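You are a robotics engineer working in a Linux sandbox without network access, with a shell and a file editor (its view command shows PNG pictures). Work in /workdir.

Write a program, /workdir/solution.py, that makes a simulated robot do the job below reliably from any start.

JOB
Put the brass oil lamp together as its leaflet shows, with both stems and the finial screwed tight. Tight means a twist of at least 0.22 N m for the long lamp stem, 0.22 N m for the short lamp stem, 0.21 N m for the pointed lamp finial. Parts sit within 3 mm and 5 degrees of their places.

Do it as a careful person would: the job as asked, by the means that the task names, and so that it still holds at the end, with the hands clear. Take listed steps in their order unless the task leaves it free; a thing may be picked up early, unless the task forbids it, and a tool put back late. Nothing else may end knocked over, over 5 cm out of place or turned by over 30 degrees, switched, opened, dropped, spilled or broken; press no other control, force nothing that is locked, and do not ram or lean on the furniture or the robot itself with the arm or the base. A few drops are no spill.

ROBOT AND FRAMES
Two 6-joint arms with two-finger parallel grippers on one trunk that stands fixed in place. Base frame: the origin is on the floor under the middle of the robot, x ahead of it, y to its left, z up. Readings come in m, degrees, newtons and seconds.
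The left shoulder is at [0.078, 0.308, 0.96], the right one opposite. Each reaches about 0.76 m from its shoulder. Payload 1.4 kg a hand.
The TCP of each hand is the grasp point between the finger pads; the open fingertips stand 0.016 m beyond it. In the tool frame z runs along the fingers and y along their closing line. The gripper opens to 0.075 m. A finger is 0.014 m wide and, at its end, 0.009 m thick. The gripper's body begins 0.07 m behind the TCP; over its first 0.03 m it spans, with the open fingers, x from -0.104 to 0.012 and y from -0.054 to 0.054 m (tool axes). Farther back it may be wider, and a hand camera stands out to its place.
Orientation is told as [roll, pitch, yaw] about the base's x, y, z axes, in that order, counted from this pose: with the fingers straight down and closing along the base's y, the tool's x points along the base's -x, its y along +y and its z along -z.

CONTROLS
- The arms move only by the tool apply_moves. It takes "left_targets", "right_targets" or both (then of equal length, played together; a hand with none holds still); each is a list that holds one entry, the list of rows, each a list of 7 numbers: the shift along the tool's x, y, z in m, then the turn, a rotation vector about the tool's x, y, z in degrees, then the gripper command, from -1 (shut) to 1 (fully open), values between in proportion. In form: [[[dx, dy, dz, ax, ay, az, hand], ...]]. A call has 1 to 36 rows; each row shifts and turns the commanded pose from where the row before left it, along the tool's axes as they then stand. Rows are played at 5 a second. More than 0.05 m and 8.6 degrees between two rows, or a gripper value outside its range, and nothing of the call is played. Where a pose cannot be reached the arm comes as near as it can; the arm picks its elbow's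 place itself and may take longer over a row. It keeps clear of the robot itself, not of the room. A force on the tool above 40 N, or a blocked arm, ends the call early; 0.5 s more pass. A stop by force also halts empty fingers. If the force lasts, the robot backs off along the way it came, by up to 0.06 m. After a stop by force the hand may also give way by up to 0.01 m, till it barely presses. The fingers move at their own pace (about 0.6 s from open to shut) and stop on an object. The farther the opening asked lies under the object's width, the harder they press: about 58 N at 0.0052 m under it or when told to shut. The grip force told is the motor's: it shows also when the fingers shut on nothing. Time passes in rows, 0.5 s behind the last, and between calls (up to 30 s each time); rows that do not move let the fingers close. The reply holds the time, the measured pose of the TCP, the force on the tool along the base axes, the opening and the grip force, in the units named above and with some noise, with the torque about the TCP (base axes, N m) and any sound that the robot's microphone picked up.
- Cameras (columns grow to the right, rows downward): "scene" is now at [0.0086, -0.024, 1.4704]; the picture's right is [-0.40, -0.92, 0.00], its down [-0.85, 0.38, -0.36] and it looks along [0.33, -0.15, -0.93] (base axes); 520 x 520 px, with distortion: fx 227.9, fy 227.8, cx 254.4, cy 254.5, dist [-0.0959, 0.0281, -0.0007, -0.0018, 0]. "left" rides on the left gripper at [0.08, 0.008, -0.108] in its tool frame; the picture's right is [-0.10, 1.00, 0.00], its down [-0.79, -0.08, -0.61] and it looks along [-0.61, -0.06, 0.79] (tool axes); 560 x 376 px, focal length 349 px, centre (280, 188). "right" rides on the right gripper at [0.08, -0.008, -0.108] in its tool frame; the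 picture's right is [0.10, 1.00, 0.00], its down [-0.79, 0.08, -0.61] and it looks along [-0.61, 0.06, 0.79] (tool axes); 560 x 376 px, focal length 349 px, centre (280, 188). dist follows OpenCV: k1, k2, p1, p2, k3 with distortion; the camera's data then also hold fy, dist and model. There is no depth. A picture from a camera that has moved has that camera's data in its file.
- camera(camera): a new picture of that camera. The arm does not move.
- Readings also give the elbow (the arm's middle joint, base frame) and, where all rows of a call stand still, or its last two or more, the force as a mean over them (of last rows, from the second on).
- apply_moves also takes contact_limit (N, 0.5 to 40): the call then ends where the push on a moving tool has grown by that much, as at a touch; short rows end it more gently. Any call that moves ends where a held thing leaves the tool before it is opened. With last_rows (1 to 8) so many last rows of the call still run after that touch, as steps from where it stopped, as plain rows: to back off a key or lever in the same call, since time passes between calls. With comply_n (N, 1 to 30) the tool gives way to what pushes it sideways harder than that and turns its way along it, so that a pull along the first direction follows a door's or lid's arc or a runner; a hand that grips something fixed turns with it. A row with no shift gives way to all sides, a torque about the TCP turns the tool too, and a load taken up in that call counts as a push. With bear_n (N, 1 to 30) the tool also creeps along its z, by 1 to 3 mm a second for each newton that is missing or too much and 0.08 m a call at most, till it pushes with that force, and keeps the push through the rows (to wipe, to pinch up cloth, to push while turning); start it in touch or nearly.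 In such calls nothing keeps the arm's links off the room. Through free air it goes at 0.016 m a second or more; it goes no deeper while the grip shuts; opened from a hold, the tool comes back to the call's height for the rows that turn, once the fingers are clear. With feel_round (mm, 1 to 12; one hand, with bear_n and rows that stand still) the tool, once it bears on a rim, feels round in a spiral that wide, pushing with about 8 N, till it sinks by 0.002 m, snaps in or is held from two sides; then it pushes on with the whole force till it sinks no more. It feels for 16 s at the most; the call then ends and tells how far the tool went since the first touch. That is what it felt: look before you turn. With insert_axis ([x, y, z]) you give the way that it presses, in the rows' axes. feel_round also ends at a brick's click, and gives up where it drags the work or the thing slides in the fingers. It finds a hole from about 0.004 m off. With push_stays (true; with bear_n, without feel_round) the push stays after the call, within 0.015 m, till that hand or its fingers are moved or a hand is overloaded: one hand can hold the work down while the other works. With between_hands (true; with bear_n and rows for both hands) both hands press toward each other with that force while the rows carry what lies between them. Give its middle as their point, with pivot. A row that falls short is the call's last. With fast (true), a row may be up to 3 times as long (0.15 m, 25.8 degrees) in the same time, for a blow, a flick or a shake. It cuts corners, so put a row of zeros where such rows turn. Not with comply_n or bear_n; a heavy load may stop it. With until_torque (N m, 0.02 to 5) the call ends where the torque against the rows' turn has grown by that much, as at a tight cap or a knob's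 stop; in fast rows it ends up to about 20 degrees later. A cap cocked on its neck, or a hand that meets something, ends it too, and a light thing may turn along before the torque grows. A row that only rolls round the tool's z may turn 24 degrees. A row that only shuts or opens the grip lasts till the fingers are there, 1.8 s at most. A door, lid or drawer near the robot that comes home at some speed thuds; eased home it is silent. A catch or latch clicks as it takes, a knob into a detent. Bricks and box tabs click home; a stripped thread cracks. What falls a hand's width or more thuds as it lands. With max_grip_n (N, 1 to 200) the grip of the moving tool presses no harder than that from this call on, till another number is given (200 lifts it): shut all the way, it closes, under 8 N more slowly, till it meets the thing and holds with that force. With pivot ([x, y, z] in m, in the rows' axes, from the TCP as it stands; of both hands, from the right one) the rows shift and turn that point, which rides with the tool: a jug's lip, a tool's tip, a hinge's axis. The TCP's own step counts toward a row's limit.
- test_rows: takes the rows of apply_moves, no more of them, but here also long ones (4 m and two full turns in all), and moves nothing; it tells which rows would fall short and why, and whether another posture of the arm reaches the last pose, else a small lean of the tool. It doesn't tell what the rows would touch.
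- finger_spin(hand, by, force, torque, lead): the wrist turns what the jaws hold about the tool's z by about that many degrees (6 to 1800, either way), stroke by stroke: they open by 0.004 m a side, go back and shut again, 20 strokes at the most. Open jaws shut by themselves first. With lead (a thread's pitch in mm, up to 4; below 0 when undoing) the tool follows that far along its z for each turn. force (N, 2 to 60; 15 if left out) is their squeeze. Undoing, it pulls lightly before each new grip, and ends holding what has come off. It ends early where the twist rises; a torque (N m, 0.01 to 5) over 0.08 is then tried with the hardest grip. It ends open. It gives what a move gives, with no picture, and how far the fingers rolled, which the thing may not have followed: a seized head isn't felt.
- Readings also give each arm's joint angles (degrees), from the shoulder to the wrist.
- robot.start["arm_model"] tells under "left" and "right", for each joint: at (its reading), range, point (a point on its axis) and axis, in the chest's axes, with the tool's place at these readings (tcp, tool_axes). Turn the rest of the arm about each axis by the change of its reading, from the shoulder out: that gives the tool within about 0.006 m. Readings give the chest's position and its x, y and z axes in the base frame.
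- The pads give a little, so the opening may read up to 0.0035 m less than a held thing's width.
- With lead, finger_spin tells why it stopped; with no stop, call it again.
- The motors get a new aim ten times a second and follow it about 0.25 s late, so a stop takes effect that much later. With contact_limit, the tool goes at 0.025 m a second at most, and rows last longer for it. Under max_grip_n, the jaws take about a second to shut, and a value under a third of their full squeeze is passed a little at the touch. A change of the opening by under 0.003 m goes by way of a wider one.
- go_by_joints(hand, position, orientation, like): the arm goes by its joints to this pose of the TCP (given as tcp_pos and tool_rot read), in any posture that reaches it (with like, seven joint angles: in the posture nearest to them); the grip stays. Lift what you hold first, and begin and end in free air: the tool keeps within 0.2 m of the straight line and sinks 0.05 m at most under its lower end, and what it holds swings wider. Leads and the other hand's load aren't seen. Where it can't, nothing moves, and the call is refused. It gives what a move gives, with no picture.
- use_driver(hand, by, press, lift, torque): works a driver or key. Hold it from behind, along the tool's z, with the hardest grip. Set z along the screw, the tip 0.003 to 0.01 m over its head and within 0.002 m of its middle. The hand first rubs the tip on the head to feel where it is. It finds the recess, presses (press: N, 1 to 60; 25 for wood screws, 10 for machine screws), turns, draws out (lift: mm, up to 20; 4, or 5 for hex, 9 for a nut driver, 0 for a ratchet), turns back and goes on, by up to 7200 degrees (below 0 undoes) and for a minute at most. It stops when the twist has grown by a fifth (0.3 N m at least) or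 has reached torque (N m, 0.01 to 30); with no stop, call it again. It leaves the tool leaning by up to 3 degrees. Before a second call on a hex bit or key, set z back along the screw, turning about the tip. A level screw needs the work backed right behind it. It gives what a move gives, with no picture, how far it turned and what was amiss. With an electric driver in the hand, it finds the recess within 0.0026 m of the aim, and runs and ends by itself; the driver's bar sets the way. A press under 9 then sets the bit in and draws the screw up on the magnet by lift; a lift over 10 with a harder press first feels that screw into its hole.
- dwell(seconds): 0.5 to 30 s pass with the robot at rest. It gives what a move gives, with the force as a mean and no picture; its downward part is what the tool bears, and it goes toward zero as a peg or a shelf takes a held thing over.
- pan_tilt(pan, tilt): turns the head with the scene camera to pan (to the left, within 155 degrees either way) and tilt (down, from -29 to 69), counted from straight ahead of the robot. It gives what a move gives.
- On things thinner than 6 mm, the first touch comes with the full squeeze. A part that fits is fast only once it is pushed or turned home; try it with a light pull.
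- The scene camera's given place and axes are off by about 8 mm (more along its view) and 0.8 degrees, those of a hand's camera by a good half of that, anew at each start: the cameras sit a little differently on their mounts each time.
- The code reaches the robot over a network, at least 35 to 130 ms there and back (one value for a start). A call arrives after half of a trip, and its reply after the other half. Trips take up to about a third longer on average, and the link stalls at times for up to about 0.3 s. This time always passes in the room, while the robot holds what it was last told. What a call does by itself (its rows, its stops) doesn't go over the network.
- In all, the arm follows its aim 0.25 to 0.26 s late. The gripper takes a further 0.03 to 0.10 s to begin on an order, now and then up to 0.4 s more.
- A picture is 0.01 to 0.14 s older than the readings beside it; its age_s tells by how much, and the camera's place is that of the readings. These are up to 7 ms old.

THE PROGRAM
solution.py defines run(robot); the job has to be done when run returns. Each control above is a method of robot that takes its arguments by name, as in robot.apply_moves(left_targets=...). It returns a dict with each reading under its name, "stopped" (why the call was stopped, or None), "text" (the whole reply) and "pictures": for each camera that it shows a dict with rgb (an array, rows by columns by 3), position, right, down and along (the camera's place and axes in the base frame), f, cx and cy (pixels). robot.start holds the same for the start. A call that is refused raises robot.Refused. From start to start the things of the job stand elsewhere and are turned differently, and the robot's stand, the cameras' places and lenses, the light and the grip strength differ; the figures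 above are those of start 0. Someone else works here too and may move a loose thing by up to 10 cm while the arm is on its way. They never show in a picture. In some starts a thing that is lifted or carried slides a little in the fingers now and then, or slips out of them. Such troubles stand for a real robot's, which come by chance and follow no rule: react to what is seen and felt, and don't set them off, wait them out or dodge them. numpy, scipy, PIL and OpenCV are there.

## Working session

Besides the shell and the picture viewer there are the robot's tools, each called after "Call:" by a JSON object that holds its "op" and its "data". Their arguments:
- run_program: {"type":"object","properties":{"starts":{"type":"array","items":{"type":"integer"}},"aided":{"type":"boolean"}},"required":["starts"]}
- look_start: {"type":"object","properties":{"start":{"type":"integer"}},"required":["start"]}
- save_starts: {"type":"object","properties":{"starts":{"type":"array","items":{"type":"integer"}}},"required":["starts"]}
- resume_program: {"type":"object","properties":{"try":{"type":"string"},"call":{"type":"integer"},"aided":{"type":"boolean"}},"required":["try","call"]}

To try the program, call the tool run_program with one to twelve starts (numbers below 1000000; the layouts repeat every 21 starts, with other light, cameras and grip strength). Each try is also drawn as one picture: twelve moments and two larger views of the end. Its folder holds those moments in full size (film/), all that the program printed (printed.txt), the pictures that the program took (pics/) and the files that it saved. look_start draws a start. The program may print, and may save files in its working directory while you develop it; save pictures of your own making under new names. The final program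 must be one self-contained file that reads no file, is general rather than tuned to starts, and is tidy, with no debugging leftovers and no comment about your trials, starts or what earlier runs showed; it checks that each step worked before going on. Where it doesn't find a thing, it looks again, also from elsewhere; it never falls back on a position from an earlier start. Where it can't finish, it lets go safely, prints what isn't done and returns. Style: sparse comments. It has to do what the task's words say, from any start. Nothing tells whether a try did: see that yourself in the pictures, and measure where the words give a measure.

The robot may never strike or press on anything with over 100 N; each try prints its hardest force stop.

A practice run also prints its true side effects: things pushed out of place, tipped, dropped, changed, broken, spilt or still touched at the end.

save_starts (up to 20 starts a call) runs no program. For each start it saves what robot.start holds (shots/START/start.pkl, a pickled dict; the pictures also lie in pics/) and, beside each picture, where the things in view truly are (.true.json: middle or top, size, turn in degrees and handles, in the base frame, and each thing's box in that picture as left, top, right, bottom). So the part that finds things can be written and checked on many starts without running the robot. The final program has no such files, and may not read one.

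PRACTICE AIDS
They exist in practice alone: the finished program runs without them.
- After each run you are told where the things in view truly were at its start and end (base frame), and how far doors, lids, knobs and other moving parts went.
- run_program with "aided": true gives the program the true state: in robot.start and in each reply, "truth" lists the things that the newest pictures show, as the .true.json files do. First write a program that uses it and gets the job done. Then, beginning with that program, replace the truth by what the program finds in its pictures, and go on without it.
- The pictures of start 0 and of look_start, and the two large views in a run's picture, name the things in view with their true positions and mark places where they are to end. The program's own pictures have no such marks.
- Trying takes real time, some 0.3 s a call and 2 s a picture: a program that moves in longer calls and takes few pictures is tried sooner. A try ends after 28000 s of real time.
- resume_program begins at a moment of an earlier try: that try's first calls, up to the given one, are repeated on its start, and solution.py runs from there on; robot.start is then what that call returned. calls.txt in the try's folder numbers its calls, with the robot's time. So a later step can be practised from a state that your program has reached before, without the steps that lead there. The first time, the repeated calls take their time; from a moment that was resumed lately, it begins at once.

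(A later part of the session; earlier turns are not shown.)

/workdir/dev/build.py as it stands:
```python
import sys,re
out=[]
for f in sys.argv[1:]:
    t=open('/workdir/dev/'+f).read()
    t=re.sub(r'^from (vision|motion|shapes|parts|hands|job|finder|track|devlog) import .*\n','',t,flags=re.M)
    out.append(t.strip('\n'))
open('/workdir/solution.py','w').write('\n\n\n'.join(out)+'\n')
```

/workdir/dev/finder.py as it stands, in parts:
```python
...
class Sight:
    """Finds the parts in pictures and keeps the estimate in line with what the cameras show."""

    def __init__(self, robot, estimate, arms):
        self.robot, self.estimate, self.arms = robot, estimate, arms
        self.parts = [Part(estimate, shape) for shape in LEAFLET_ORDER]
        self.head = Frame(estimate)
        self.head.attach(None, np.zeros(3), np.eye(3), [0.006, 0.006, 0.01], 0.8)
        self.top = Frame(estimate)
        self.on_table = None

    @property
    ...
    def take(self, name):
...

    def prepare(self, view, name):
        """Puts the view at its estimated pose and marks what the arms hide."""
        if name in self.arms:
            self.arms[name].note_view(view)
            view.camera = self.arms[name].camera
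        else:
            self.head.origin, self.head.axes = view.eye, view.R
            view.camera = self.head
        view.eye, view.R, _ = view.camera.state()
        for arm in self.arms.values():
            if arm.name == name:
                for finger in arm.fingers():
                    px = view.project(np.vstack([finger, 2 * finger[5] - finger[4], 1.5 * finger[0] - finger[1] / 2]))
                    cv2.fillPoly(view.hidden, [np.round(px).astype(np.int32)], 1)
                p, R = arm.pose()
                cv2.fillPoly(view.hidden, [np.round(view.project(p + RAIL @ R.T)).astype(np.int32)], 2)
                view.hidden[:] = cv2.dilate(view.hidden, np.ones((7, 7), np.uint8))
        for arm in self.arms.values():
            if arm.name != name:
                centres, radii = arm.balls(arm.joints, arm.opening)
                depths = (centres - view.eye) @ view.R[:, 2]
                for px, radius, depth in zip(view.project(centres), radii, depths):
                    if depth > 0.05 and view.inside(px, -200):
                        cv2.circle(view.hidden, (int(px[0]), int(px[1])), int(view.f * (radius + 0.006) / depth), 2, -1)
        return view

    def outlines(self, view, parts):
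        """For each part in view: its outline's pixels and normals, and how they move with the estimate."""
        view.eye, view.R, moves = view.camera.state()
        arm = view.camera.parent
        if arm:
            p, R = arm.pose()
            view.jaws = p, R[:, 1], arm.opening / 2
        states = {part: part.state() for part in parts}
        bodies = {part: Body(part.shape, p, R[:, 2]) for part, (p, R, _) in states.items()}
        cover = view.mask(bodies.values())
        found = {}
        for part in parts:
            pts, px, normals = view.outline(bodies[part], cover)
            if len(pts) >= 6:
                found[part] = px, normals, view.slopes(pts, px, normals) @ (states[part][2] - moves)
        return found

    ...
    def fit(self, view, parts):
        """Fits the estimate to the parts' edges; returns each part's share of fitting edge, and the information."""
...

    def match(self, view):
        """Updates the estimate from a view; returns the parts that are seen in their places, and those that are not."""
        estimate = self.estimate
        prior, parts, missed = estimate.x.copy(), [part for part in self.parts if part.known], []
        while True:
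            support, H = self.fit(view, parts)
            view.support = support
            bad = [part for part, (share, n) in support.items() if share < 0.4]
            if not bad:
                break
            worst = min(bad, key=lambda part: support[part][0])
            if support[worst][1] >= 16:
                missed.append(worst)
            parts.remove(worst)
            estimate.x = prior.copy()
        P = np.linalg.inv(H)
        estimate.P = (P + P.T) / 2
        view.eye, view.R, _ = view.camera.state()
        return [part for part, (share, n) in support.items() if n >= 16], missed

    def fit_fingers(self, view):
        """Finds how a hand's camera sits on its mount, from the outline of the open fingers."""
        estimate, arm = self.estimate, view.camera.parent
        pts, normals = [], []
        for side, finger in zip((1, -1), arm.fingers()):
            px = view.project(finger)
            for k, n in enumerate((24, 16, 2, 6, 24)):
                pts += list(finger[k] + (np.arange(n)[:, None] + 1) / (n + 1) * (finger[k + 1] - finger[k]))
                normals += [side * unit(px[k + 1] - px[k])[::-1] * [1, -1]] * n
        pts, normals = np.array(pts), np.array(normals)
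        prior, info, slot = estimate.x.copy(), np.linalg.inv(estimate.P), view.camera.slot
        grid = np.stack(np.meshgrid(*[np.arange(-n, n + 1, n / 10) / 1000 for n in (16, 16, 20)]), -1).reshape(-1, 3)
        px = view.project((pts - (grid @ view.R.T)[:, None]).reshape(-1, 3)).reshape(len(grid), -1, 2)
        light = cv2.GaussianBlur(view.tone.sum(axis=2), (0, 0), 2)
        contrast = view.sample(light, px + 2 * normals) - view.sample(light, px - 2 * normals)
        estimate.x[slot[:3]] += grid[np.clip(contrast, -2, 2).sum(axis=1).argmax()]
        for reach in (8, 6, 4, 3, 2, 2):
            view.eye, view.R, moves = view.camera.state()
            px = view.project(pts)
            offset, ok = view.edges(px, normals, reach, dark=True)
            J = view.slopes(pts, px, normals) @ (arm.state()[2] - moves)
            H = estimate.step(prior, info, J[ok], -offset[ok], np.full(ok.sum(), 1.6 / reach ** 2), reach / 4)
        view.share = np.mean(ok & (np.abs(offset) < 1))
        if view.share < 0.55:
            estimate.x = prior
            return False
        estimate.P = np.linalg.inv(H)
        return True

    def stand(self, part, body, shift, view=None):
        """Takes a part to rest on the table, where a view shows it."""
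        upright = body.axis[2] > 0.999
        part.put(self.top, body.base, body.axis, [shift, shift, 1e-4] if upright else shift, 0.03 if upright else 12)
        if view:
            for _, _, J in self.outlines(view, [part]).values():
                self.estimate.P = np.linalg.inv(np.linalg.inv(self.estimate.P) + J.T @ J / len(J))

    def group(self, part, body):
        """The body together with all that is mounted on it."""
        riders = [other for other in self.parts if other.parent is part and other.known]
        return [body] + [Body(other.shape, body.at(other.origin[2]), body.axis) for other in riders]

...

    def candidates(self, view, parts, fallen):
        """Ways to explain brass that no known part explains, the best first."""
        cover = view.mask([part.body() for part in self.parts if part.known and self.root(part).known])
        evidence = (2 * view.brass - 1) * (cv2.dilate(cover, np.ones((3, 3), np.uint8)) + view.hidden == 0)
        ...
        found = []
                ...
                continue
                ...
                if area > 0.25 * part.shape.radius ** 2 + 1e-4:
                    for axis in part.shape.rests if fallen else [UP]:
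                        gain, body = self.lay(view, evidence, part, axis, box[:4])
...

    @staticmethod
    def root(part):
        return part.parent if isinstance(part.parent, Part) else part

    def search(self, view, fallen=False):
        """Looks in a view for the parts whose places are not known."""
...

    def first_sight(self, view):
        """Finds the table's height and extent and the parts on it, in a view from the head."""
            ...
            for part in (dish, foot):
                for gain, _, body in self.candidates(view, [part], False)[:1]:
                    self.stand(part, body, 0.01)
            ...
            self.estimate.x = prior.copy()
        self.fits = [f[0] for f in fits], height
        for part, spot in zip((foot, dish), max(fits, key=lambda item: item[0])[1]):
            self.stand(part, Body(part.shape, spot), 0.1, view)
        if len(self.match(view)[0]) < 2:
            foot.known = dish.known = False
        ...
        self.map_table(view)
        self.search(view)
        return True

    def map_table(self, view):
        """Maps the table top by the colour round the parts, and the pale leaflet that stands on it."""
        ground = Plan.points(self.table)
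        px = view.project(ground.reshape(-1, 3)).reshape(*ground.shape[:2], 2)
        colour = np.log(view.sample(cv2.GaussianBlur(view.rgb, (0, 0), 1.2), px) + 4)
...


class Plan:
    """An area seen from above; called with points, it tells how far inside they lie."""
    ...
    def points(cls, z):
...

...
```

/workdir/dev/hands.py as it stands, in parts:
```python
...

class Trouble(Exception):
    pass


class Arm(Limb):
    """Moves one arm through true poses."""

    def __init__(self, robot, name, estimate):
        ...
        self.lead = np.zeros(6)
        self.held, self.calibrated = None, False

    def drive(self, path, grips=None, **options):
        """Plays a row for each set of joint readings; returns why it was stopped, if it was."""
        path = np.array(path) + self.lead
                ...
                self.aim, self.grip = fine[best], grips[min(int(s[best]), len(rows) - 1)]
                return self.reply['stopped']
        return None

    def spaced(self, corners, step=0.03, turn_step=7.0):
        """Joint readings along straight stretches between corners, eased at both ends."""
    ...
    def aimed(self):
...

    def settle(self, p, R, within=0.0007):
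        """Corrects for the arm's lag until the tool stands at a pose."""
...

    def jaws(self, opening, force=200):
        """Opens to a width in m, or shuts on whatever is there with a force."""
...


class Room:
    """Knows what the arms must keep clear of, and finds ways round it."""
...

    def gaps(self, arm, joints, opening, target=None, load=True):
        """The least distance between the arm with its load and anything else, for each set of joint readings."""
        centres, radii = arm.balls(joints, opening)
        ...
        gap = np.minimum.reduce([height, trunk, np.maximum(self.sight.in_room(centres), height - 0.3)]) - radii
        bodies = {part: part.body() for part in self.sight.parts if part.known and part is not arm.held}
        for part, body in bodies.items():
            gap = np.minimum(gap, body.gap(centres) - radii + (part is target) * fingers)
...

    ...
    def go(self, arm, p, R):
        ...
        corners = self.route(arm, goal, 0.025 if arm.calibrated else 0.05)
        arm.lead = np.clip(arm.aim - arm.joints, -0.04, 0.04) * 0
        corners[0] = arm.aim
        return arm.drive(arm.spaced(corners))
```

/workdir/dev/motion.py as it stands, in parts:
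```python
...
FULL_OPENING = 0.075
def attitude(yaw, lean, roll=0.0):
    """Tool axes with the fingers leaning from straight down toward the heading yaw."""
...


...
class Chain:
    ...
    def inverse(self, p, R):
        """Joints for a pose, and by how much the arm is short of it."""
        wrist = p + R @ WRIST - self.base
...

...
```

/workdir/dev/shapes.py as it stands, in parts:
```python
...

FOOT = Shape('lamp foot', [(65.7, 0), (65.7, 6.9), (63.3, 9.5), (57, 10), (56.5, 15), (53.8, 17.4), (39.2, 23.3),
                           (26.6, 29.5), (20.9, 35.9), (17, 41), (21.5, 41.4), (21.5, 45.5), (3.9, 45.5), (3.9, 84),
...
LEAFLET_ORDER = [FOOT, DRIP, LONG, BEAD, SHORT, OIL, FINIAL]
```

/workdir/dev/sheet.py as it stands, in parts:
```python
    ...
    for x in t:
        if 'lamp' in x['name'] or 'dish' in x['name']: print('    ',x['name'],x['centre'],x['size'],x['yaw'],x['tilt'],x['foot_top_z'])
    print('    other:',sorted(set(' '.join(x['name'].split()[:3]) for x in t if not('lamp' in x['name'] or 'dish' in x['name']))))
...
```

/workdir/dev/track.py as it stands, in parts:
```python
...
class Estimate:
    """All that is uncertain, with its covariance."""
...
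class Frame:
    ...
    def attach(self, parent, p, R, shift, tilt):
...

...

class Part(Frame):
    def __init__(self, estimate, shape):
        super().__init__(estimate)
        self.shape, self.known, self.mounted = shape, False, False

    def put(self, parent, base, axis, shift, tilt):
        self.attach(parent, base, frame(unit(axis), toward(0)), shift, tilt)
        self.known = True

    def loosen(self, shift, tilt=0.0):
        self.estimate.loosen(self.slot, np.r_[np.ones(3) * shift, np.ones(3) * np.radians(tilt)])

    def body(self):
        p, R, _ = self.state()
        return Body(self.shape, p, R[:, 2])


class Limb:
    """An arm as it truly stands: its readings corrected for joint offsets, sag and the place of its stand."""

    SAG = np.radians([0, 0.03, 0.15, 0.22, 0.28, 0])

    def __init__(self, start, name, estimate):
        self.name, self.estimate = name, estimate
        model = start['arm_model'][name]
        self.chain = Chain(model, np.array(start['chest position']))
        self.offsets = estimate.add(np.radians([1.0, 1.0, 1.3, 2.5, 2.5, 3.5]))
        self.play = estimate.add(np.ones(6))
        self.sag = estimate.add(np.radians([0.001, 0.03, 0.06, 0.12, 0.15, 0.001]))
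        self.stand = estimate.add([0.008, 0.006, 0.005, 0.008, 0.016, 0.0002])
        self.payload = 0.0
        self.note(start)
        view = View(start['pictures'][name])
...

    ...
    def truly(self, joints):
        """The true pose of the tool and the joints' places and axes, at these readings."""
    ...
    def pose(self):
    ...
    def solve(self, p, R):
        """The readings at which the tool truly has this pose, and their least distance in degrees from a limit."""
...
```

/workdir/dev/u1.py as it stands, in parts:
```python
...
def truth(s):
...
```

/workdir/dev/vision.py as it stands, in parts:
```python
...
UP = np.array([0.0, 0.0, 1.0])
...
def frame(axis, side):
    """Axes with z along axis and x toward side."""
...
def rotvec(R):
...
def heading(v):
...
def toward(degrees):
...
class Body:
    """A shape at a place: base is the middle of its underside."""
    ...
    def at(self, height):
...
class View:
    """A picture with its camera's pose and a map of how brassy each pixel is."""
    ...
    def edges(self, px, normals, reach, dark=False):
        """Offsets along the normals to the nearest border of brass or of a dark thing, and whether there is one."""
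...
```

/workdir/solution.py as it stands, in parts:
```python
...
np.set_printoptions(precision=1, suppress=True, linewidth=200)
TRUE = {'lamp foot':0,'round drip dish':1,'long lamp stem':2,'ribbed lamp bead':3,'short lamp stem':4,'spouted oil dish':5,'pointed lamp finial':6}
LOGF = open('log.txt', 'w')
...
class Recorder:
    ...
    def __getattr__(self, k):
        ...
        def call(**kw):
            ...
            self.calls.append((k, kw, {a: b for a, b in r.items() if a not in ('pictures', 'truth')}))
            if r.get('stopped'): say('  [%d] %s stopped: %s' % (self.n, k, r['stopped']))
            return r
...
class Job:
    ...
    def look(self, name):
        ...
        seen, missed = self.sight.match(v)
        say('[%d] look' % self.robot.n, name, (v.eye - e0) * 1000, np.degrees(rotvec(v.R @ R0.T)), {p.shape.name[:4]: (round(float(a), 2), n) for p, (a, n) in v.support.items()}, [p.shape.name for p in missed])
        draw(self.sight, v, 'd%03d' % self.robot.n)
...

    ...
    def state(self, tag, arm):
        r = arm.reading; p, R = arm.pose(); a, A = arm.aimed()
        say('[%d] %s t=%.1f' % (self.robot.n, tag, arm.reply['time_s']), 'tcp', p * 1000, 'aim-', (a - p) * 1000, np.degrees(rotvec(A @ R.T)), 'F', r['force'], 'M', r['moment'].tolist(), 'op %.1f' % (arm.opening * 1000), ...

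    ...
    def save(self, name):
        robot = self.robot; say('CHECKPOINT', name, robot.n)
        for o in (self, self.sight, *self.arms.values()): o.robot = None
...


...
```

```bash
cd /workdir/dev; python3 - <<'E'
t=open('track.py').read()
a=t.index('class Part(Frame)');b=t.index('class Limb')
t=t[:a]+'''class Part(Frame):
    """A part of the lamp; its frame lies where the fingers take it."""

    def __init__(self, estimate, shape):
        super().__init__(estimate)
        self.shape, self.known, self.mounted = shape, False, False

    def put(self, parent, body, shift, tilt):
        self.attach(parent, body.at(self.shape.grip), frame(body.axis, toward(0)), shift, tilt)
        self.known = True

    def loosen(self, shift, tilt=0.0):
        self.estimate.loosen(self.slot, np.r_[np.ones(3) * shift, np.ones(3) * np.radians(tilt)])

    def body(self):
        p, R, _ = self.state()
        return Body(self.shape, p - self.shape.grip * R[:, 2], R[:, 2])

    @property
    def whole(self):
        """The part that stands for all that is fixed together with this one."""
        return self.parent if self.mounted else self

    @property
    def found(self):
        return self.known and (self.parent.known if isinstance(self.parent, Part) else True)


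'''+t[b:]
open('track.py','w').write(t)

t=open('finder.py').read()
t=t.replace('''        bodies = {part: Body(part.shape, p, R[:, 2]) for part, (p, R, _) in states.items()}
''','''        bodies = {part: Body(part.shape, p - part.shape.grip * R[:, 2], R[:, 2]) for part, (p, R, _) in states.items()}
''')
a=t.index('    def match(');b=t.index('    def fit_fingers')
t=t[:a]+'''    def match(self, view, fresh=()):
        """Updates the estimate from a view, and forgets loose parts that are not in their places."""
        estimate = self.estimate
        prior, parts = estimate.x.copy(), [part for part in self.parts if part.found]
        while True:
            support, H = self.fit(view, parts)
            view.support = support  #dev
            totals = {}
            for part, (share, n) in support.items():
                totals[part.whole] = totals.get(part.whole, 0) + np.array([share * n, n])
            lack = {part: (0.55 if part in fresh else 0.4) - good / n for part, (good, n) in totals.items()}
            worst = max(lack, key=lack.get, default=None)
            if worst is None or lack[worst] < 0:
                break
            if (worst in fresh or totals[worst][1] >= 20) and worst.parent is self.top:
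                worst.known = False
            say('      miss', worst.shape.name, totals[worst], worst in fresh)  #dev
            parts = [part for part in parts if part.whole is not worst]
            estimate.x = prior.copy()
        P = np.linalg.inv(H)
        estimate.P = (P + P.T) / 2
        view.eye, view.R, _ = view.camera.state()
        return {part: share for part, (share, n) in support.items() if n >= 16}

    def look(self, name):
        """Takes a picture; returns for each part in it the share of its outline that is where it should be."""
        view = self.take(name)
        e0, R0 = view.eye, view.R  #dev
        if name in self.arms and not self.arms[name].camera_fitted:
            self.arms[name].camera_fitted = self.fit_fingers(view)
        seen = self.match(view)
        fresh = self.search(view)
        seen = self.match(view, fresh) if fresh else seen
        log_look(self, view, name, e0, R0, fresh)  #dev
        return seen

'''+t[b:]
t=t.replace('''        view.share = np.mean(ok & (np.abs(offset) < 1))
        if view.share < 0.55:''','''        if np.mean(ok & (np.abs(offset) < 1)) < 0.55:''')
t=t.replace("part.put(self.top, body.base, body.axis, [shift","part.put(self.top, body, [shift")
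t=t.replace('''        return [body] + [Body(other.shape, body.at(other.origin[2]), body.axis) for other in riders]''',
'''        return [body] + [Body(other.shape, body.at(other.origin[2] + part.shape.grip - other.shape.grip), body.axis)
                         for other in riders]''')
t=t.replace("if part.known and self.root(part).known])","if part.found])")
a=t.index('    @staticmethod\n    def root');b=t.index('    def first_sight')
t=t[:a]+'''    def search(self, view):
        """Looks in a view for the parts whose places are not known; returns those that it found."""
        fresh = []
        while lost := [part for part in self.parts if not part.known]:
            found = self.candidates(view, lost)
            if not found:
                break
            _, part, body = found[0]
            self.stand(part, body, 0.1, view)
            fresh.append(part)
        return fresh

'''+t[b:]
t=t.replace("def candidates(self, view, parts, fallen):","def candidates(self, view, parts):").replace("part.shape.rests if fallen else [UP]","part.shape.rests").replace("self.candidates(view, [part], False)","self.candidates(view, [part])")
t=t.replace("        self.fits = [f[0] for f in fits], height\n","")
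t=t.replace("if len(self.match(view)[0]) < 2:","if len(self.match(view)) < 2:")
t=t.replace('''        self.search(view)
        return True''','''        self.match(view, self.search(view))
        return True''')
t=t.replace('''        ground = Plan.points(self.table)
        px =''','''        view.eye, view.R, _ = view.camera.state()
        ground = Plan.points(self.table)
        px =''')
t=t.replace("        self.on_table = None\n","        self.on_table = self.on_bare = self.in_room = None\n")
open('finder.py','w').write(t)

t=open('track.py').read()
t=t.replace("        self.payload = 0.0\n","        self.payload, self.camera_fitted = 0.0, False\n")
open('track.py','w').write(t)

t=open('hands.py').read()
t=t.replace('''                return self.reply['stopped']
        return None
''','''                if 'contact_limit' in options or 'until_torque' in options:
                    return True
                raise Trouble(self.reply['stopped'])
        return False
''').replace("returns why it was stopped, if it was.","tells whether a stop that was asked for came.")
a=t.index('    def settle');b=t.index('    def jaws')
t=t[:a]+'''    def nudge(self, p, R):
        """Goes to a pose nearby, allowing for how far the arm has come to rest off its aim."""
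        self.lead = np.clip(self.lead + 0.75 * (self.aim - self.lead - self.joints), -0.04, 0.04)
        self.drive(self.spaced([self.aim - self.lead, self.solve(p, R)[0]], 0.012, 4))

    def settle(self, p, R, within=0.001):
        for _ in range(4):
            if np.linalg.norm(self.pose()[0] - p) < within:
                return
            self.nudge(p, R)

'''+t[b:]
t=t.replace("if part.known and part is not arm.held}","if part.parent and part is not arm.held}")
t=t.replace('''        arm.lead = np.clip(arm.aim - arm.joints, -0.04, 0.04) * 0
        corners[0] = arm.aim
        return arm.drive(arm.spaced(corners))''','''        arm.lead = np.zeros(6)
        arm.drive(arm.spaced([arm.aim] + corners[1:]))''')
t=t.replace('''    def gaps(self, arm, joints, opening, target=None, load=True):
''','''    def gaps(self, arm, joints, opening, target=None, load=True, without=()):
''').replace("bodies = {part: part.body() for part in self.sight.parts if part.parent and part is not arm.held}",
"bodies = {part: part.body() for part in self.sight.parts\n                  if part.parent and part is not arm.held and part not in without}")
open('hands.py','w').write(t)
E
cat > job.py <<'E'
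from hands import *

LEANS, YAWS = np.meshgrid(np.arange(20, 61, 5), np.arange(-85, 86, 5), indexing='ij')
SHY, STANDOFF, JAW_ROOM = 0.003, 0.09, 0.02
CARRY_GRIP, SCREW_GRIP = 40, 28


def open_width(part):
    return min(FULL_OPENING, part.shape.width + JAW_ROOM)


def hold(body, yaw, lean):
    """The tool pose that takes an upright part."""
    return body.at(body.shape.grip) - SHY * toward(yaw), attitude(yaw, lean)


class Job:
    def __init__(self, robot):
        self.robot, estimate = robot, Estimate()
        self.arms = {name: Arm(robot, name, estimate) for name in ('left', 'right')}
        self.sight = Sight(robot, estimate, self.arms)
        self.room = Room(self.sight)
        self.parts, self.foot = self.sight.parts, self.sight.parts[0]
        self.random = np.random.default_rng(0)

    # Finding things

    def get_bearings(self):
        sight = self.sight
        for name, arm in self.arms.items():
            arm.camera_fitted = sight.fit_fingers(sight.prepare(View(self.robot.start['pictures'][name]), name))
            arm.drive(arm.spaced([arm.aim, arm.solve(*arm.home)[0]]))
        for pan in (0, -35, 35, None):
            view = sight.take('scene')
            if sight.first_sight(view):
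                break
            if pan is None:
                raise Trouble('the foot and the drip dish are not to be seen')
            self.robot.pan_tilt(pan=pan, tilt=65)
        self.survey(self.nearer_first(self.parts[1].body())[0])
        sight.map_table(view)
        tell(self, *self.parts)  #dev

    def nearer_first(self, body):
        return sorted(self.arms.values(), key=lambda arm: np.linalg.norm(body.base - arm.chain.base))

    def viewpoints(self, arm, spots, margin):
        """Free poses, picked at random, in which the hand's camera faces one of the spots."""
        n = 400
        spots = spots[self.random.integers(len(spots), size=n)]
        yaw, lean, roll, back = self.random.uniform([-55, 0, -20, 0.08], [55, 45, 20, 0.24], (n, 4)).T
        R = attitude(heading((spots - arm.chain.base).T) + yaw, lean, roll)
        p = spots - R @ arm.mount[1][:, 2] * back[:, None] + R @ arm.mount[1][:, 1] * 0.05
        joints, slack = arm.solve(p, R)
        ok = (slack > 6) & (self.room.gaps(arm, joints, FULL_OPENING) > margin) & ((p + R @ arm.mount[0])[:, 0] > 0.18)
        return joints[ok]

    def survey(self, arm):
        """Looks at the parts from many sides, which tells how the arm truly stands."""
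        self.clear_for(arm)
        visited = []
        for k in range(8):
            spots = np.array([part.body().base for part in self.parts if part.found])
            if not len(spots):
                raise Trouble('the parts are out of sight')
            choices = self.viewpoints(arm, 0.6 * spots + 0.4 * spots.mean(axis=0), 0.09 if k < 2 else 0.05)
            if not len(choices):
                continue
            novelty = np.min([np.linalg.norm((choices - joints) * [2, 1, 1, 1, 1, 1], axis=1) for joints in visited]
                             or [-np.abs(choices[:, 4])], axis=0)
            visited.append(choices[novelty.argmax()])
            self.room.go(arm, *arm.truly(visited[-1])[:2])
            self.sight.look(arm.name)
        arm.calibrated = True

    def park(self, arm):
        if np.linalg.norm(arm.pose()[0] - arm.home[0]) > 0.03:
            self.room.go(arm, *arm.home)

    def clear_for(self, arm):
        for other in self.arms.values():
            if other is not arm:
                self.park(other)

    def use(self, arm):
        self.clear_for(arm)
        if not arm.calibrated:
            self.survey(arm)

    def find(self, *parts):
        """Makes sure that the parts' places are known, looking from elsewhere if need be."""
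        self.sight.look('scene')
        for attempt in range(9):
            if all(part.found for part in parts):
                return
            arm = next(arm for arm in self.arms.values() if arm.calibrated)
            if attempt % 3 == 0:
                self.clear_for(None)
                if attempt:
                    self.robot.pan_tilt(pan=heading(self.foot.body().base) + (20 if attempt % 2 else -20), tilt=65)
                self.sight.look('scene')
                continue
            spots = np.array([part.body().base for part in parts if part.parent and not part.found]
                             or [self.foot.body().base]) + self.random.normal(0, 0.07, (50, 1, 3)) * [1, 1, 0]
            for joints in self.viewpoints(arm, spots.reshape(-1, 3), 0.1)[:1]:
                self.room.go(arm, *arm.truly(joints)[:2])
                self.sight.look(arm.name)
        if lost := [part.shape.name for part in parts if not part.found]:
            raise Lost('cannot find the ' + ' and the '.join(lost))

    # Planning

    def ease(self, arm, part, p, R, shifts, **options):
        """How much room an arm has at poses and their shifts: 0 is just enough, 1 is plenty."""
        ease = 1
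        for shift in shifts:
            joints, slack = arm.solve(p + shift, R)
            gap = self.room.gaps(arm, joints, open_width(part), part, load=False, **options)
            ease = np.minimum(ease, np.minimum((slack - 1.5) / 12, (gap - 0.003) / 0.012))
        return ease

    def seat_height(self, part):
        return sum(shape.seat for shape in LEAFLET_ORDER[:self.parts.index(part)])

    def tip_height(self, part):
        return max(self.seat_height(other) + other.shape.height for other in self.parts[:self.parts.index(part)])

    def on_lamp(self, part, height):
        lamp = self.foot.body()
        return Body(part.shape, lamp.at(height), lamp.axis)

    def height(self, part):
        lamp = self.foot.body()
        return (part.body().base - lamp.base) @ lamp.axis

    def mounting_leans(self, arm, part):
        """For each lean, the room that the arm has to bring a part onto the lamp."""
        body = self.on_lamp(part, self.seat_height(part))
        p, R = hold(body, heading(body.base - arm.chain.base) + YAWS, LEANS)
        rise = self.tip_height(part) - self.seat_height(part) + 0.015
        ease = self.ease(arm, part, p, R, (0, rise * UP, -0.05 * R[..., 2]), without=[part])
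        return (ease - np.abs(YAWS) / 200).max(axis=1, keepdims=True)

    def grasp(self, arm, part, body, leans=1, **options):
        """The best heading and lean to take a part standing as this body, and the room that they leave."""
        yaws = heading(body.base - arm.chain.base) + YAWS
        p, R = hold(body, yaws, LEANS)
        shifts = 0, 0.03 * UP, -0.04 * R[..., 2], -STANDOFF * R[..., 2]
        ease = np.minimum(leans, self.ease(arm, part, p, R, shifts, **options))
        best = np.argmax(ease + 5 * (ease > 0) - np.abs(YAWS) / 150 - np.abs(LEANS - 38) / 50)
        return yaws.flat[best], LEANS.flat[best], ease.flat[best]

    def free_spots(self, part, near):
        """Places on the bare table with room round them, the nearest first."""
        spots = Plan.points(self.sight.table)[::4, ::4].reshape(-1, 3)
        room = np.min([self.sight.on_bare(spots), self.sight.on_table(spots) - 0.02]
                      + [np.linalg.norm((spots - other.body().base)[:, :2], axis=1) - other.shape.radius - 0.025
                         for other in self.parts if other.parent and other is not part], axis=0)
        spots = spots[(room > part.shape.radius) & (spots[:, 0] > 0.27)]
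        return spots[np.argsort(np.linalg.norm(spots - near, axis=1))]

    # Handling

    def see(self, arm, part, least=0.55):
        """Looks at a part on the table or the lamp, which has to be where it was."""
        before = part.body().base
        (self.foot if part.parent is self.foot else part).loosen([0.002, 0.002, 0])
        share = self.sight.look(arm.name).get(part, 0)
        if not part.found or np.linalg.norm(part.body().base - before) > 0.02:
            raise Trouble(f'the {part.shape.name} has been moved')
        if share < least:
            part.known = part.mounted or part is self.foot
            raise Trouble(f'the {part.shape.name} does not look as it should')

    def reach(self, arm, part, yaw, lean):
        """Brings the open fingers round a part."""
        p, R = hold(part.body(), yaw, lean)
        self.room.go(arm, p - STANDOFF * R[:, 2], R)
        arm.jaws(open_width(part))
        self.see(arm, part)
        arm.line(hold(part.body(), yaw, lean)[0] - 0.035 * R[:, 2], R)
        self.see(arm, part)
        arm.nudge(*hold(part.body(), yaw, lean))
        self.see(arm, part, 0.4)
        arm.settle(*hold(part.body(), yaw, lean), 0.0015)

    def pinch(self, arm, part, force):
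        arm.jaws(0, force)
        state(self, 'shut', arm)  #dev
        if abs(arm.opening - part.shape.width + 0.001) > 0.006:
            raise Trouble(f'the fingers did not close on the {part.shape.name}')

    def pick(self, arm, part, yaw, lean):
        say('pick', part.shape.name, arm.name, round(yaw - heading(part.body().base - arm.chain.base)), lean)  #dev
        self.reach(arm, part, yaw, lean)
        self.pinch(arm, part, CARRY_GRIP)
        body, (p, R) = part.body(), arm.pose()
        body.base += R[:, 1] * ((p - body.at(part.shape.grip)) @ R[:, 1])
        part.put(arm, body, 0.0007, 0.7)
        arm.held, arm.payload = part, 0.8 * part.shape.mass
        in_hand(self, arm)  #dev
        arm.line(p + 0.035 * UP, R)
        self.check_load(arm)

    def check_load(self, arm):
        """Sees how the held part sits in the fingers now; returns what else is seen."""
        part = arm.held
        for shift, tilt in ((0.0005, 0.7), (0.005, 8), (0.012, 20)):
            part.loosen(shift, tilt)
            seen = self.sight.look(arm.name)
            in_hand(self, arm)  #dev
            if arm.opening < 0.01:
                break
            if seen.get(part, 0) > 0.6:
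                return seen
        raise Trouble(f'the {part.shape.name} has slipped')

    def carrying(self, arm, body, yaw):
        """The tool pose that holds its load as this body, with the fingers pointing toward a heading."""
        load, (p, R) = arm.held.body(), arm.pose()
        T = frame(body.axis, toward(yaw)) @ frame(load.axis, R[:, 2]).T
        return body.base + T @ (p - load.base), T @ R

    def carrying_yaw(self, arm, body, rise):
        """The best heading to set the load down as this body from above, or None."""
        yaws = heading(body.base - arm.chain.base) + YAWS[0]
        p, R = (np.array(column) for column in zip(*(self.carrying(arm, body, yaw) for yaw in yaws)))
        ease = self.ease(arm, arm.held, p, R, (0, rise * UP, -0.05 * R[..., 2]))
        best = np.argmax(ease + 5 * (ease > 0) - np.abs(YAWS[0]) / 100)
        return yaws[best] if ease[best] > 0 else None

    def let_go(self, arm, parent):
        part, body = arm.held, arm.held.body()
        arm.held, arm.payload = None, 0.0
        arm.jaws(open_width(part))
        if parent is self.foot:
            height = self.height(part) if part.shape.tight else self.seat_height(part)
            part.put(parent, self.on_lamp(part, height), [0.0005, 0.0005, 0.003], 0.5)
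        else:
            self.sight.stand(part, Body(part.shape, [*body.base[:2], self.sight.table]), 0.004)

    def back_off(self, arm, by=0.06):
        p, R = arm.aimed()
        arm.line(p - by * R[:, 2], R)

    def put_down(self, arm, spots):
        """Stands the load on the first of the spots that the arm reaches."""
        for spot in spots[:150]:
            body = Body(arm.held.shape, spot)
            if (yaw := self.carrying_yaw(arm, body, 0.03)) is not None:
                break
        else:
            raise Trouble('there is no place to put a part down')
        p, R = self.carrying(arm, body, yaw)
        self.room.go(arm, p + 0.025 * UP, R)
        self.check_load(arm)
        p, R = self.carrying(arm, body, yaw)
        arm.nudge(p + 0.01 * UP, R)
        arm.line(p - 0.003 * UP, R, 0.002, contact_limit=8)
        self.let_go(arm, self.sight.top)
        self.back_off(arm)

    # Mounting

    def watch_lamp(self, arm):
        before = self.foot.body().base
        self.foot.loosen([0.001, 0.001, 0])
        seen = self.check_load(arm)
        if not self.foot.found:
            self.sight.look('scene')
        if not self.foot.found or not any(part.whole is self.foot for part in seen):
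            raise Trouble('the lamp is out of sight')
        return np.linalg.norm(self.foot.body().base - before) < 0.01

    def hover(self, arm, part):
        """Holds a part just over the stud; returns the tool's heading."""
        tip, seat = self.tip_height(part), self.seat_height(part)
        for _ in range(3):
            yaw = self.carrying_yaw(arm, self.on_lamp(part, seat), tip - seat + 0.02)
            if yaw is None:
                break
            self.room.go(arm, *self.carrying(arm, self.on_lamp(part, tip + 0.02), yaw))
            if self.watch_lamp(arm):
                self.sight.look('scene')
                return yaw
        raise Trouble(f'cannot bring the {part.shape.name} over the lamp')

    def thread(self, arm, part):
        """Lowers the held part over the stud."""
        tip, seat = self.tip_height(part), self.seat_height(part)
        yaw = self.hover(arm, part)

        def over(height):
            return self.carrying(arm, self.on_lamp(part, height), yaw)

        for attempt in range(6):
            for k, above in enumerate((0.012, 0.008, 0.005, 0.004, 0.004, 0.004, 0.004)):
                arm.nudge(*over(tip + above))
                if k in (0, 2) and not self.watch_lamp(arm):
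                    raise Trouble('the lamp has been moved')
                off = (part.body().base - self.foot.body().at(tip))[:2]
                say('   off', off * 1000, 'h %.1f' % ((self.height(part) - tip) * 1000))  #dev
                if k > 1 and np.linalg.norm(off) < 0.0008:
                    break
            tell(self, self.foot, part)  #dev
            arm.line(*over(tip - 0.0105), 0.002, contact_limit=8)
            state(self, 'down', arm)  #dev
            self.watch_lamp(arm)
            say('   off', (part.body().base - self.foot.body().at(tip))[:2] * 1000, 'h %.1f' % ((self.height(part) - tip) * 1000))  #dev
            tell(self, self.foot, part)  #dev
            if self.height(part) < tip - 0.005:
                break
        else:
            raise Trouble(f'the {part.shape.name} does not go on the stud')
        if not part.shape.tight:
            for _ in range(3):
                arm.line(*over(seat - 0.002), 0.003, contact_limit=10)
                state(self, 'seated', arm)  #dev
                say('   h %.1f' % ((self.height(part) - seat) * 1000))  #dev
                if self.height(part) < seat + 0.003:
                    break
        self.let_go(arm, self.foot)
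        self.back_off(arm)

    def stroke(self, arm, part):
        """The lean and the first and last headings of the longest stroke round a part on the lamp."""
        body = part.body()
        yaws = heading(body.base - arm.chain.base) + YAWS
        p, R = hold(body, yaws, LEANS)
        ok = (self.ease(arm, part, p, R, [0]) > 0.4) & (np.abs(YAWS) <= 65)
        ok &= self.ease(arm, part, p, R, [-STANDOFF * R[..., 2]]) > 0
        runs = [(lean, *row[where][[-1, 0]]) for lean, row, line in zip(LEANS[:, 0], yaws, ok)
                for where, in ndimage.find_objects(ndimage.label(line)[0])]
        return max(runs, key=lambda run: run[1] - run[2] - abs(run[0] - 35), default=(0, 0, 0))

    def swing(self, arm, part, lean, start, end, step, sink=0.0, **options):
        """Turns the tool round a part's axis."""
        s = np.linspace(0, 1, int(abs(end - start) / step) + 2)[1:]
        p, R = hold(part.body(), start + s * (end - start), lean)
        return arm.drive(arm.solve(p - sink * s[:, None] * UP, R)[0], **options)

    def screw(self, part):
        """Turns a part down its thread, stroke by stroke, till it is tight."""
        strokes = {arm: self.stroke(arm, part) for arm in self.arms.values()}
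        arm = max(strokes, key=lambda arm: strokes[arm][1] - strokes[arm][2] + 60 * arm.calibrated)
        self.use(arm)
        lean, first, last = self.stroke(arm, part)
        say('screw', arm.name, lean, first, last)  #dev
        if first - last < 25:
            raise Trouble(f'there is no room to turn the {part.shape.name}')
        self.reach(arm, part, first, lean)
        seat, turned, snug = self.seat_height(part), 0, False
        while turned < 3000:
            self.pinch(arm, part, SCREW_GRIP)
            end = max(last, first - 50) if snug else last
            stopped = self.swing(arm, part, lean, first, end, *((2, 0) if snug else (6, 0.001)),
                                 until_torque=part.shape.tight + (0.12 if snug else 0))
            now = first + (heading(arm.aimed()[1][:, 2]) - first + 180) % 360 - 180
            turned += max(first - now, 30)
            state(self, 'turned %d %d' % (first - now, turned), arm)  #dev
            if snug: arm.drive([arm.aim - arm.lead] * 3); state(self, 'still', arm)  #dev
            arm.jaws(open_width(part))
            arm.lead = np.zeros(6)
            self.swing(arm, part, lean, now, first, 7)
            part.loosen([0.0002, 0.0002, 0.001], 0.2)
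            self.see(arm, part, 0.4)
            say('   h %.1f' % ((self.height(part) - seat) * 1000), true_of(self, part), true_of(self, self.foot))  #dev
            if snug and stopped and self.height(part) < seat + 0.002:
                self.back_off(arm)
                return
            snug = stopped
            arm.settle(*hold(part.body(), first, lean), 0.0015)
        raise Trouble(f'the {part.shape.name} does not come tight')

    def fetch(self, part):
        """Picks a part up with an arm that can mount it; returns that arm."""
        for arm in sorted(self.arms.values(), key=lambda arm: not arm.calibrated):
            if self.grasp(arm, part, part.body(), self.mounting_leans(arm, part))[2] > 0:
                self.use(arm)
                yaw, lean, ease = self.grasp(arm, part, part.body(), self.mounting_leans(arm, part))
                if ease > 0:
                    self.pick(arm, part, yaw, lean)
                    return arm
        raise Lost(f'the {part.shape.name} is out of reach')

    def check_seat(self, part):
        arm = min(self.arms.values(), key=lambda arm: np.linalg.norm(arm.pose()[0] - part.body().base))
        part.loosen([0.0002, 0.0002, 0.002])
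        self.see(arm, part)
        say('   seat %.1f' % ((self.height(part) - self.seat_height(part)) * 1000))  #dev
        if abs(self.height(part) - self.seat_height(part)) > 0.0025:
            raise Trouble(f'the {part.shape.name} is not on its seat')
        part.mounted = True

    def recover(self):
        """Gets the hands empty and out of the way."""
        for arm in self.arms.values():
            arm.lead = np.zeros(6)
            if arm.held:
                arm.drive([arm.aim] * 4)
                if arm.opening < 0.01:
                    part, arm.held, arm.payload = arm.held, None, 0.0
                    self.sight.stand(part, Body(part.shape, [*part.body().base[:2], self.sight.table]), 0.1)
                    part.known = False
                else:
                    self.put_down(arm, self.free_spots(arm.held, arm.pose()[0]))
            arm.jaws(FULL_OPENING if arm.opening < 0.01 else max(arm.opening, min(0.055, arm.opening + JAW_ROOM)))
            if self.room.gaps(arm, arm.joints, arm.opening) < 0.015:
                self.back_off(arm)

    def mount(self, part):
        for attempt in range(6):
            try:
                if attempt:
                    self.recover()
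                self.find(self.foot, part)
                if part.parent is not self.foot:
                    self.thread(self.fetch(part), part)
                if part.shape.tight:
                    self.screw(part)
                return self.check_seat(part)
            except Lost:
                raise
            except Trouble as trouble:
                say('TROUBLE', trouble); print('trouble:', part.shape.name, str(trouble)[:70])  #dev
                last = trouble
        raise last

    def build(self):
        self.get_bearings()
        for part in self.parts[1:]:
            checkpoint(self, part.shape.name.split()[0])  #dev
            self.mount(part)
        self.clear_for(None)
E
python3 - <<'E'
t=open('/workdir/dev/hands.py').read()
t=t.replace('''class Trouble(Exception):
    pass
''','''class Trouble(Exception):
    """A step did not work; it may be tried again."""


class Lost(Trouble):
    """A step cannot be done."""
''')
t=t.replace('''        self.held, self.calibrated = None, False
''','''        self.held, self.calibrated = None, False
        side = np.sign(self.chain.base[1])
        self.home = self.chain.base + [0.12, 0.19 * side, 0.02], attitude(50 * side, 10)
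''')
open('/workdir/dev/hands.py','w').write(t)
E
cat > devlog.py <<'E'
import pickle, os, time, traceback, sys, types
np.set_printoptions(precision=1, suppress=True, linewidth=200)
TRUE = {'lamp foot':0,'round drip dish':1,'long lamp stem':2,'ribbed lamp bead':3,'short lamp stem':4,'spouted oil dish':5,'pointed lamp finial':6}
LOGF = open('log.txt', 'w')
def say(*a):
    print(*a, file=LOGF, flush=True)
class Recorder:
    def __init__(self, robot):
        self.r, self.start, self.Refused, self.n, self.truth, self.last = robot, robot.start, robot.Refused, 0, {}, robot.start
        self.calls = []
    def __getattr__(self, k):
        f = getattr(self.r, k)
        def call(**kw):
            r = f(**kw); self.n += 1; self.last = r
            for t in r.get('truth') or []:
                if t['name'] in TRUE:
                    old = self.truth.get(TRUE[t['name']]); self.truth[TRUE[t['name']]] = t
                    if old and np.linalg.norm(np.subtract(old['centre'], t['centre'])) > 0.008 and old['foot_top_z'][0] < 0.732 and t['foot_top_z'][0] < 0.732:
                        say('  [%d] TRUE MOVE' % self.n, t['name'], old['centre'], t['centre'], t['tilt'])
            self.calls.append((k, kw, {a: b for a, b in r.items() if a not in ('pictures', 'truth')}, dict(self.truth)))
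            if r.get('stopped'): say('  [%d] %s stopped: %s' % (self.n, k, r['stopped'][:150]))
            tx = r.get('text', '')
            for line in tx.split('\n'):
                if any(w in line.lower() for w in ('sound', 'heard', 'thud', 'crack', 'click', 'short of', 'fell short')): say('  [%d] TEXT' % self.n, line[:200])
            return r
        return call
def draw(S, v, name):
    im = np.clip(v.rgb[:, :, ::-1] * 1.4, 0, 255).astype(np.uint8).copy()
    for part, (px, n, J) in S.outlines(v, [p for p in S.parts if p.found]).items():
        off, ok = v.edges(px, n, 3)
        for p, o, k in zip(px, off, ok):
            cv2.circle(im, (int(round(p[0])), int(round(p[1]))), 0, (0, 255, 0) if k and abs(o) < 0.8 else ((255, 255, 0) if k else (0, 0, 255)), -1)
    cv2.imwrite(name + '.jpg', im, [cv2.IMWRITE_JPEG_QUALITY, 92])
def log_look(S, v, name, e0, R0, fresh):
    say('[%d] look' % S.robot.n, name, (v.eye - e0) * 1000, np.degrees(rotvec(v.R @ R0.T)), ' '.join('%s %.2f/%d' % (p.shape.name[:4], a, n) for p, (a, n) in v.support.items()), ['FRESH ' + p.shape.name for p in fresh] or '')
    draw(S, v, 'd%03d' % S.robot.n)
def state(J, tag, arm):
    r = arm.reading; p, R = arm.pose(); a, A = arm.aimed()
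    say('[%d] %s t=%.0f' % (J.robot.n, tag, arm.reply['time_s']), 'tcp', p * 1000, 'aim-', (a - p) * 1000, np.degrees(rotvec(A @ R.T)), 'F', r['force'], 'M', r['moment'].tolist(), 'op %.1f' % (arm.opening * 1000), 'g', r['grasp_force'])
def true_of(J, part):
    t = J.robot.truth.get(J.parts.index(part))
    return t and (t['centre'], t['yaw'], t['tilt'])
def tell(J, *parts):
    for p in parts:
        b = p.body(); say('     ', b.shape.name, 'mid', b.at(b.shape.height / 2) * 1000, 'tilt', np.degrees(b.axis[:2]), p.known, 'true', true_of(J, p))
def in_hand(J, arm):
    b = arm.held.body(); p, R = arm.pose(); say('      in hand', (b.at(b.shape.grip) - p) @ R * 1000, 'lean %.1f side %.1f' % (np.degrees(np.arctan2(-(b.axis @ R)[0], -(b.axis @ R)[2])), np.degrees((b.axis @ R)[1])), 'op %.1f' % (arm.opening * 1000))
def checkpoint(self, name):
    robot = self.robot; say('CHECKPOINT', name, robot.n)
    for o in (self, self.sight, *self.arms.values()): o.robot = None
    pickle.dump((robot.n, self), open(name + '.pkl', 'wb'))
    for o in (self, self.sight, *self.arms.values()): o.robot = robot
def load(robot, path):
    n, self = pickle.load(open(path, 'rb')); robot.n = n
    for o in (self, self.sight, *self.arms.values()): o.robot = robot
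    return self
E
cat > devrun.py <<'E'
def main(robot):
    J = Job(robot); J.build(); print('DONE t=%.0f' % J.arms['right'].reply['time_s'])
def run(robot):
    robot = Recorder(robot)
    m = sys.modules['sol'] = types.ModuleType('sol'); m.__dict__.update(globals())
    for c in list(globals().values()):
        if isinstance(c, type) and c.__module__ == __name__: c.__module__ = 'sol'
    try: main(robot)
    except Exception as e: say(traceback.format_exc()); print('EXC', repr(e)[:100])
    pickle.dump(robot.calls, open('calls.pkl', 'wb'))
E
cat > b.sh <<'E'
#!/bin/bash
cd /workdir/dev; python3 build.py vision.py shapes.py motion.py track.py finder.py hands.py job.py devlog.py devrun.py "$@"; cd ..; python3 -c "import ast;ast.parse(open('solution.py').read())"; python3 -m pyflakes solution.py 2>/dev/null | head
E
./b.sh; python3 -V; wc -l ../solution.py
```

```text
Python 3.13.15
1544 ../solution.py
```

Call:
{"op": "run_program", "data": {"starts": [0], "aided": true}}

```text
start 0: the program ran to its end; ended at 192 s after 152 calls; force stops 0; side effects: none; picture: runs/013_start0/film.png
truly, at the start (base frame, m): lamp foot middle [0.428, -0.098, 0.773], turned -47.0 degrees; round drip dish middle [0.667, -0.116, 0.744], turned -44.0 degrees; ribbed lamp bead middle [0.567, 0.025, 0.745], turned 0.0 degrees; spouted oil dish middle [0.574, -0.291, 0.745], turned -67.0 degrees; long lamp stem middle [0.349, 0.032, 0.79], turned 133.0 degrees; short lamp stem middle [0.3, -0.039, 0.777], turned -137.0 degrees; pointed lamp finial middle [0.468, -0.249, 0.762], turned 125.0 degrees; red sweet box tuck flap middle [0.271, 0.49, 0.731], turned to -0.0 degrees (shut 90.0, open 0.0); red sweet box lid middle [0.21, 0.429, 0.731], turned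 to -0.0 degrees (shut 90.0, open 0.0); red sweet box right lid wing middle [0.285, 0.354, 0.731], turned to 0.0 degrees (shut 90.0, open 0.0); red sweet box back wall middle [0.146, 0.365, 0.731], turned to -0.0 degrees (shut 90.0, open 0.0); red sweet box right back ear middle [0.227, 0.282, 0.731], turned to 0.0 degrees (shut 90.0, open 0.0); red sweet box right outer wall middle [0.17, 0.211, 0.731], turned to -0.0 degrees (shut 90.0, open 0.0); red sweet box right wall top middle [0.196, 0.186, 0.731], turned to 0.0 degrees (shut 90.0, open 0.0); red sweet box right inner wall middle [0.221, 0.161, 0.731], turned to 0.0 degrees (shut 90.0, open 0.0); red sweet box left inner wall middle [-0.058, 0.44, 0.731], turned to 0.0 degrees (shut 90.0, open 0.0)
truly, at the end (base frame, m): lamp foot middle [0.429, -0.098, 0.773], turned -47.0 degrees; round drip dish middle [0.528, -0.131, 0.752], turned -49.0 degrees; ribbed lamp bead middle [0.567, 0.025, 0.745], turned 0.0 degrees; spouted oil dish middle [0.574, -0.291, 0.745], turned -67.0 degrees; long lamp stem middle [0.349, 0.032, 0.79], turned 133.0 degrees; short lamp stem middle [0.3, -0.039, 0.777], turned -137.0 degrees; pointed lamp finial middle [0.468, -0.249, 0.762], turned 125.0 degrees; red sweet box lid middle [0.21, 0.429, 0.731], turned to -0.0 degrees (shut 90.0, open 0.0); red sweet box tuck flap middle [0.271, 0.49, 0.731], turned to -0.0 degrees (shut 90.0, open 0.0); red sweet box back wall middle [0.146, 0.365, 0.731], turned to -0.0 degrees (shut 90.0, open 0.0); red sweet box right lid wing middle [0.285, 0.354, 0.731], turned to 0.0 degrees (shut 90.0, open 0.0); red sweet box right back ear middle [0.227, 0.282, 0.731], turned to 0.0 degrees (shut 90.0, open 0.0); red sweet box left inner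 wall middle [-0.058, 0.44, 0.731], turned to 0.0 degrees (shut 90.0, open 0.0); leaflet middle [0.682, 0.131, 0.863], turned -46.0 degrees; fennel candy box middle [-0.078, 0.622, 0.739], turned -40.0 degrees; leaflet middle [0.024, 0.809, 0.863], turned -45.0 degrees
truly, parts that move: red sweet box tuck flap turns from 90 (shut) to 0 (open) degrees: -0 at the start, -0 to -0 on the way, -0 at the end; red sweet box lid turns from 90 (shut) to 0 (open) degrees: -0 at the start, -0 to -0 on the way, -0 at the end; red sweet box right lid wing turns from 90 (shut) to 0 (open) degrees: 0 at the start, 0 to 0 on the way, 0 at the end; red sweet box back wall turns from 90 (shut) to 0 (open) degrees: -0 at the start, -0 to -0 on the way, -0 at the end; red sweet box right back ear turns from 90 (shut) to 0 (open) degrees: 0 at the start, 0 to 0 on the way, 0 at the end; red sweet box right outer wall turns from 90 (shut) to 0 (open) degrees: -0 at the start, -0 to -0 on the way, -0 at the end; red sweet box right wall top turns from 90 (shut) to 0 (open) degrees: 0 at the start, 0 to 0 on the way, 0 at the end; red sweet box right inner wall turns from 90 (shut) to 0 (open) degrees: 0 at the start, 0 to 0 on the way, 0 at the end
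trouble: drip dish the lamp is out of sight
trouble: drip dish the lamp is out of sight
trouble: drip dish the drip dish has been moved
trouble: drip dish the drip dish has been moved
trouble: drip dish the drip dish has been moved
trouble: drip dish the drip dish has been moved
EXC Trouble('the drip dish has been moved')
```

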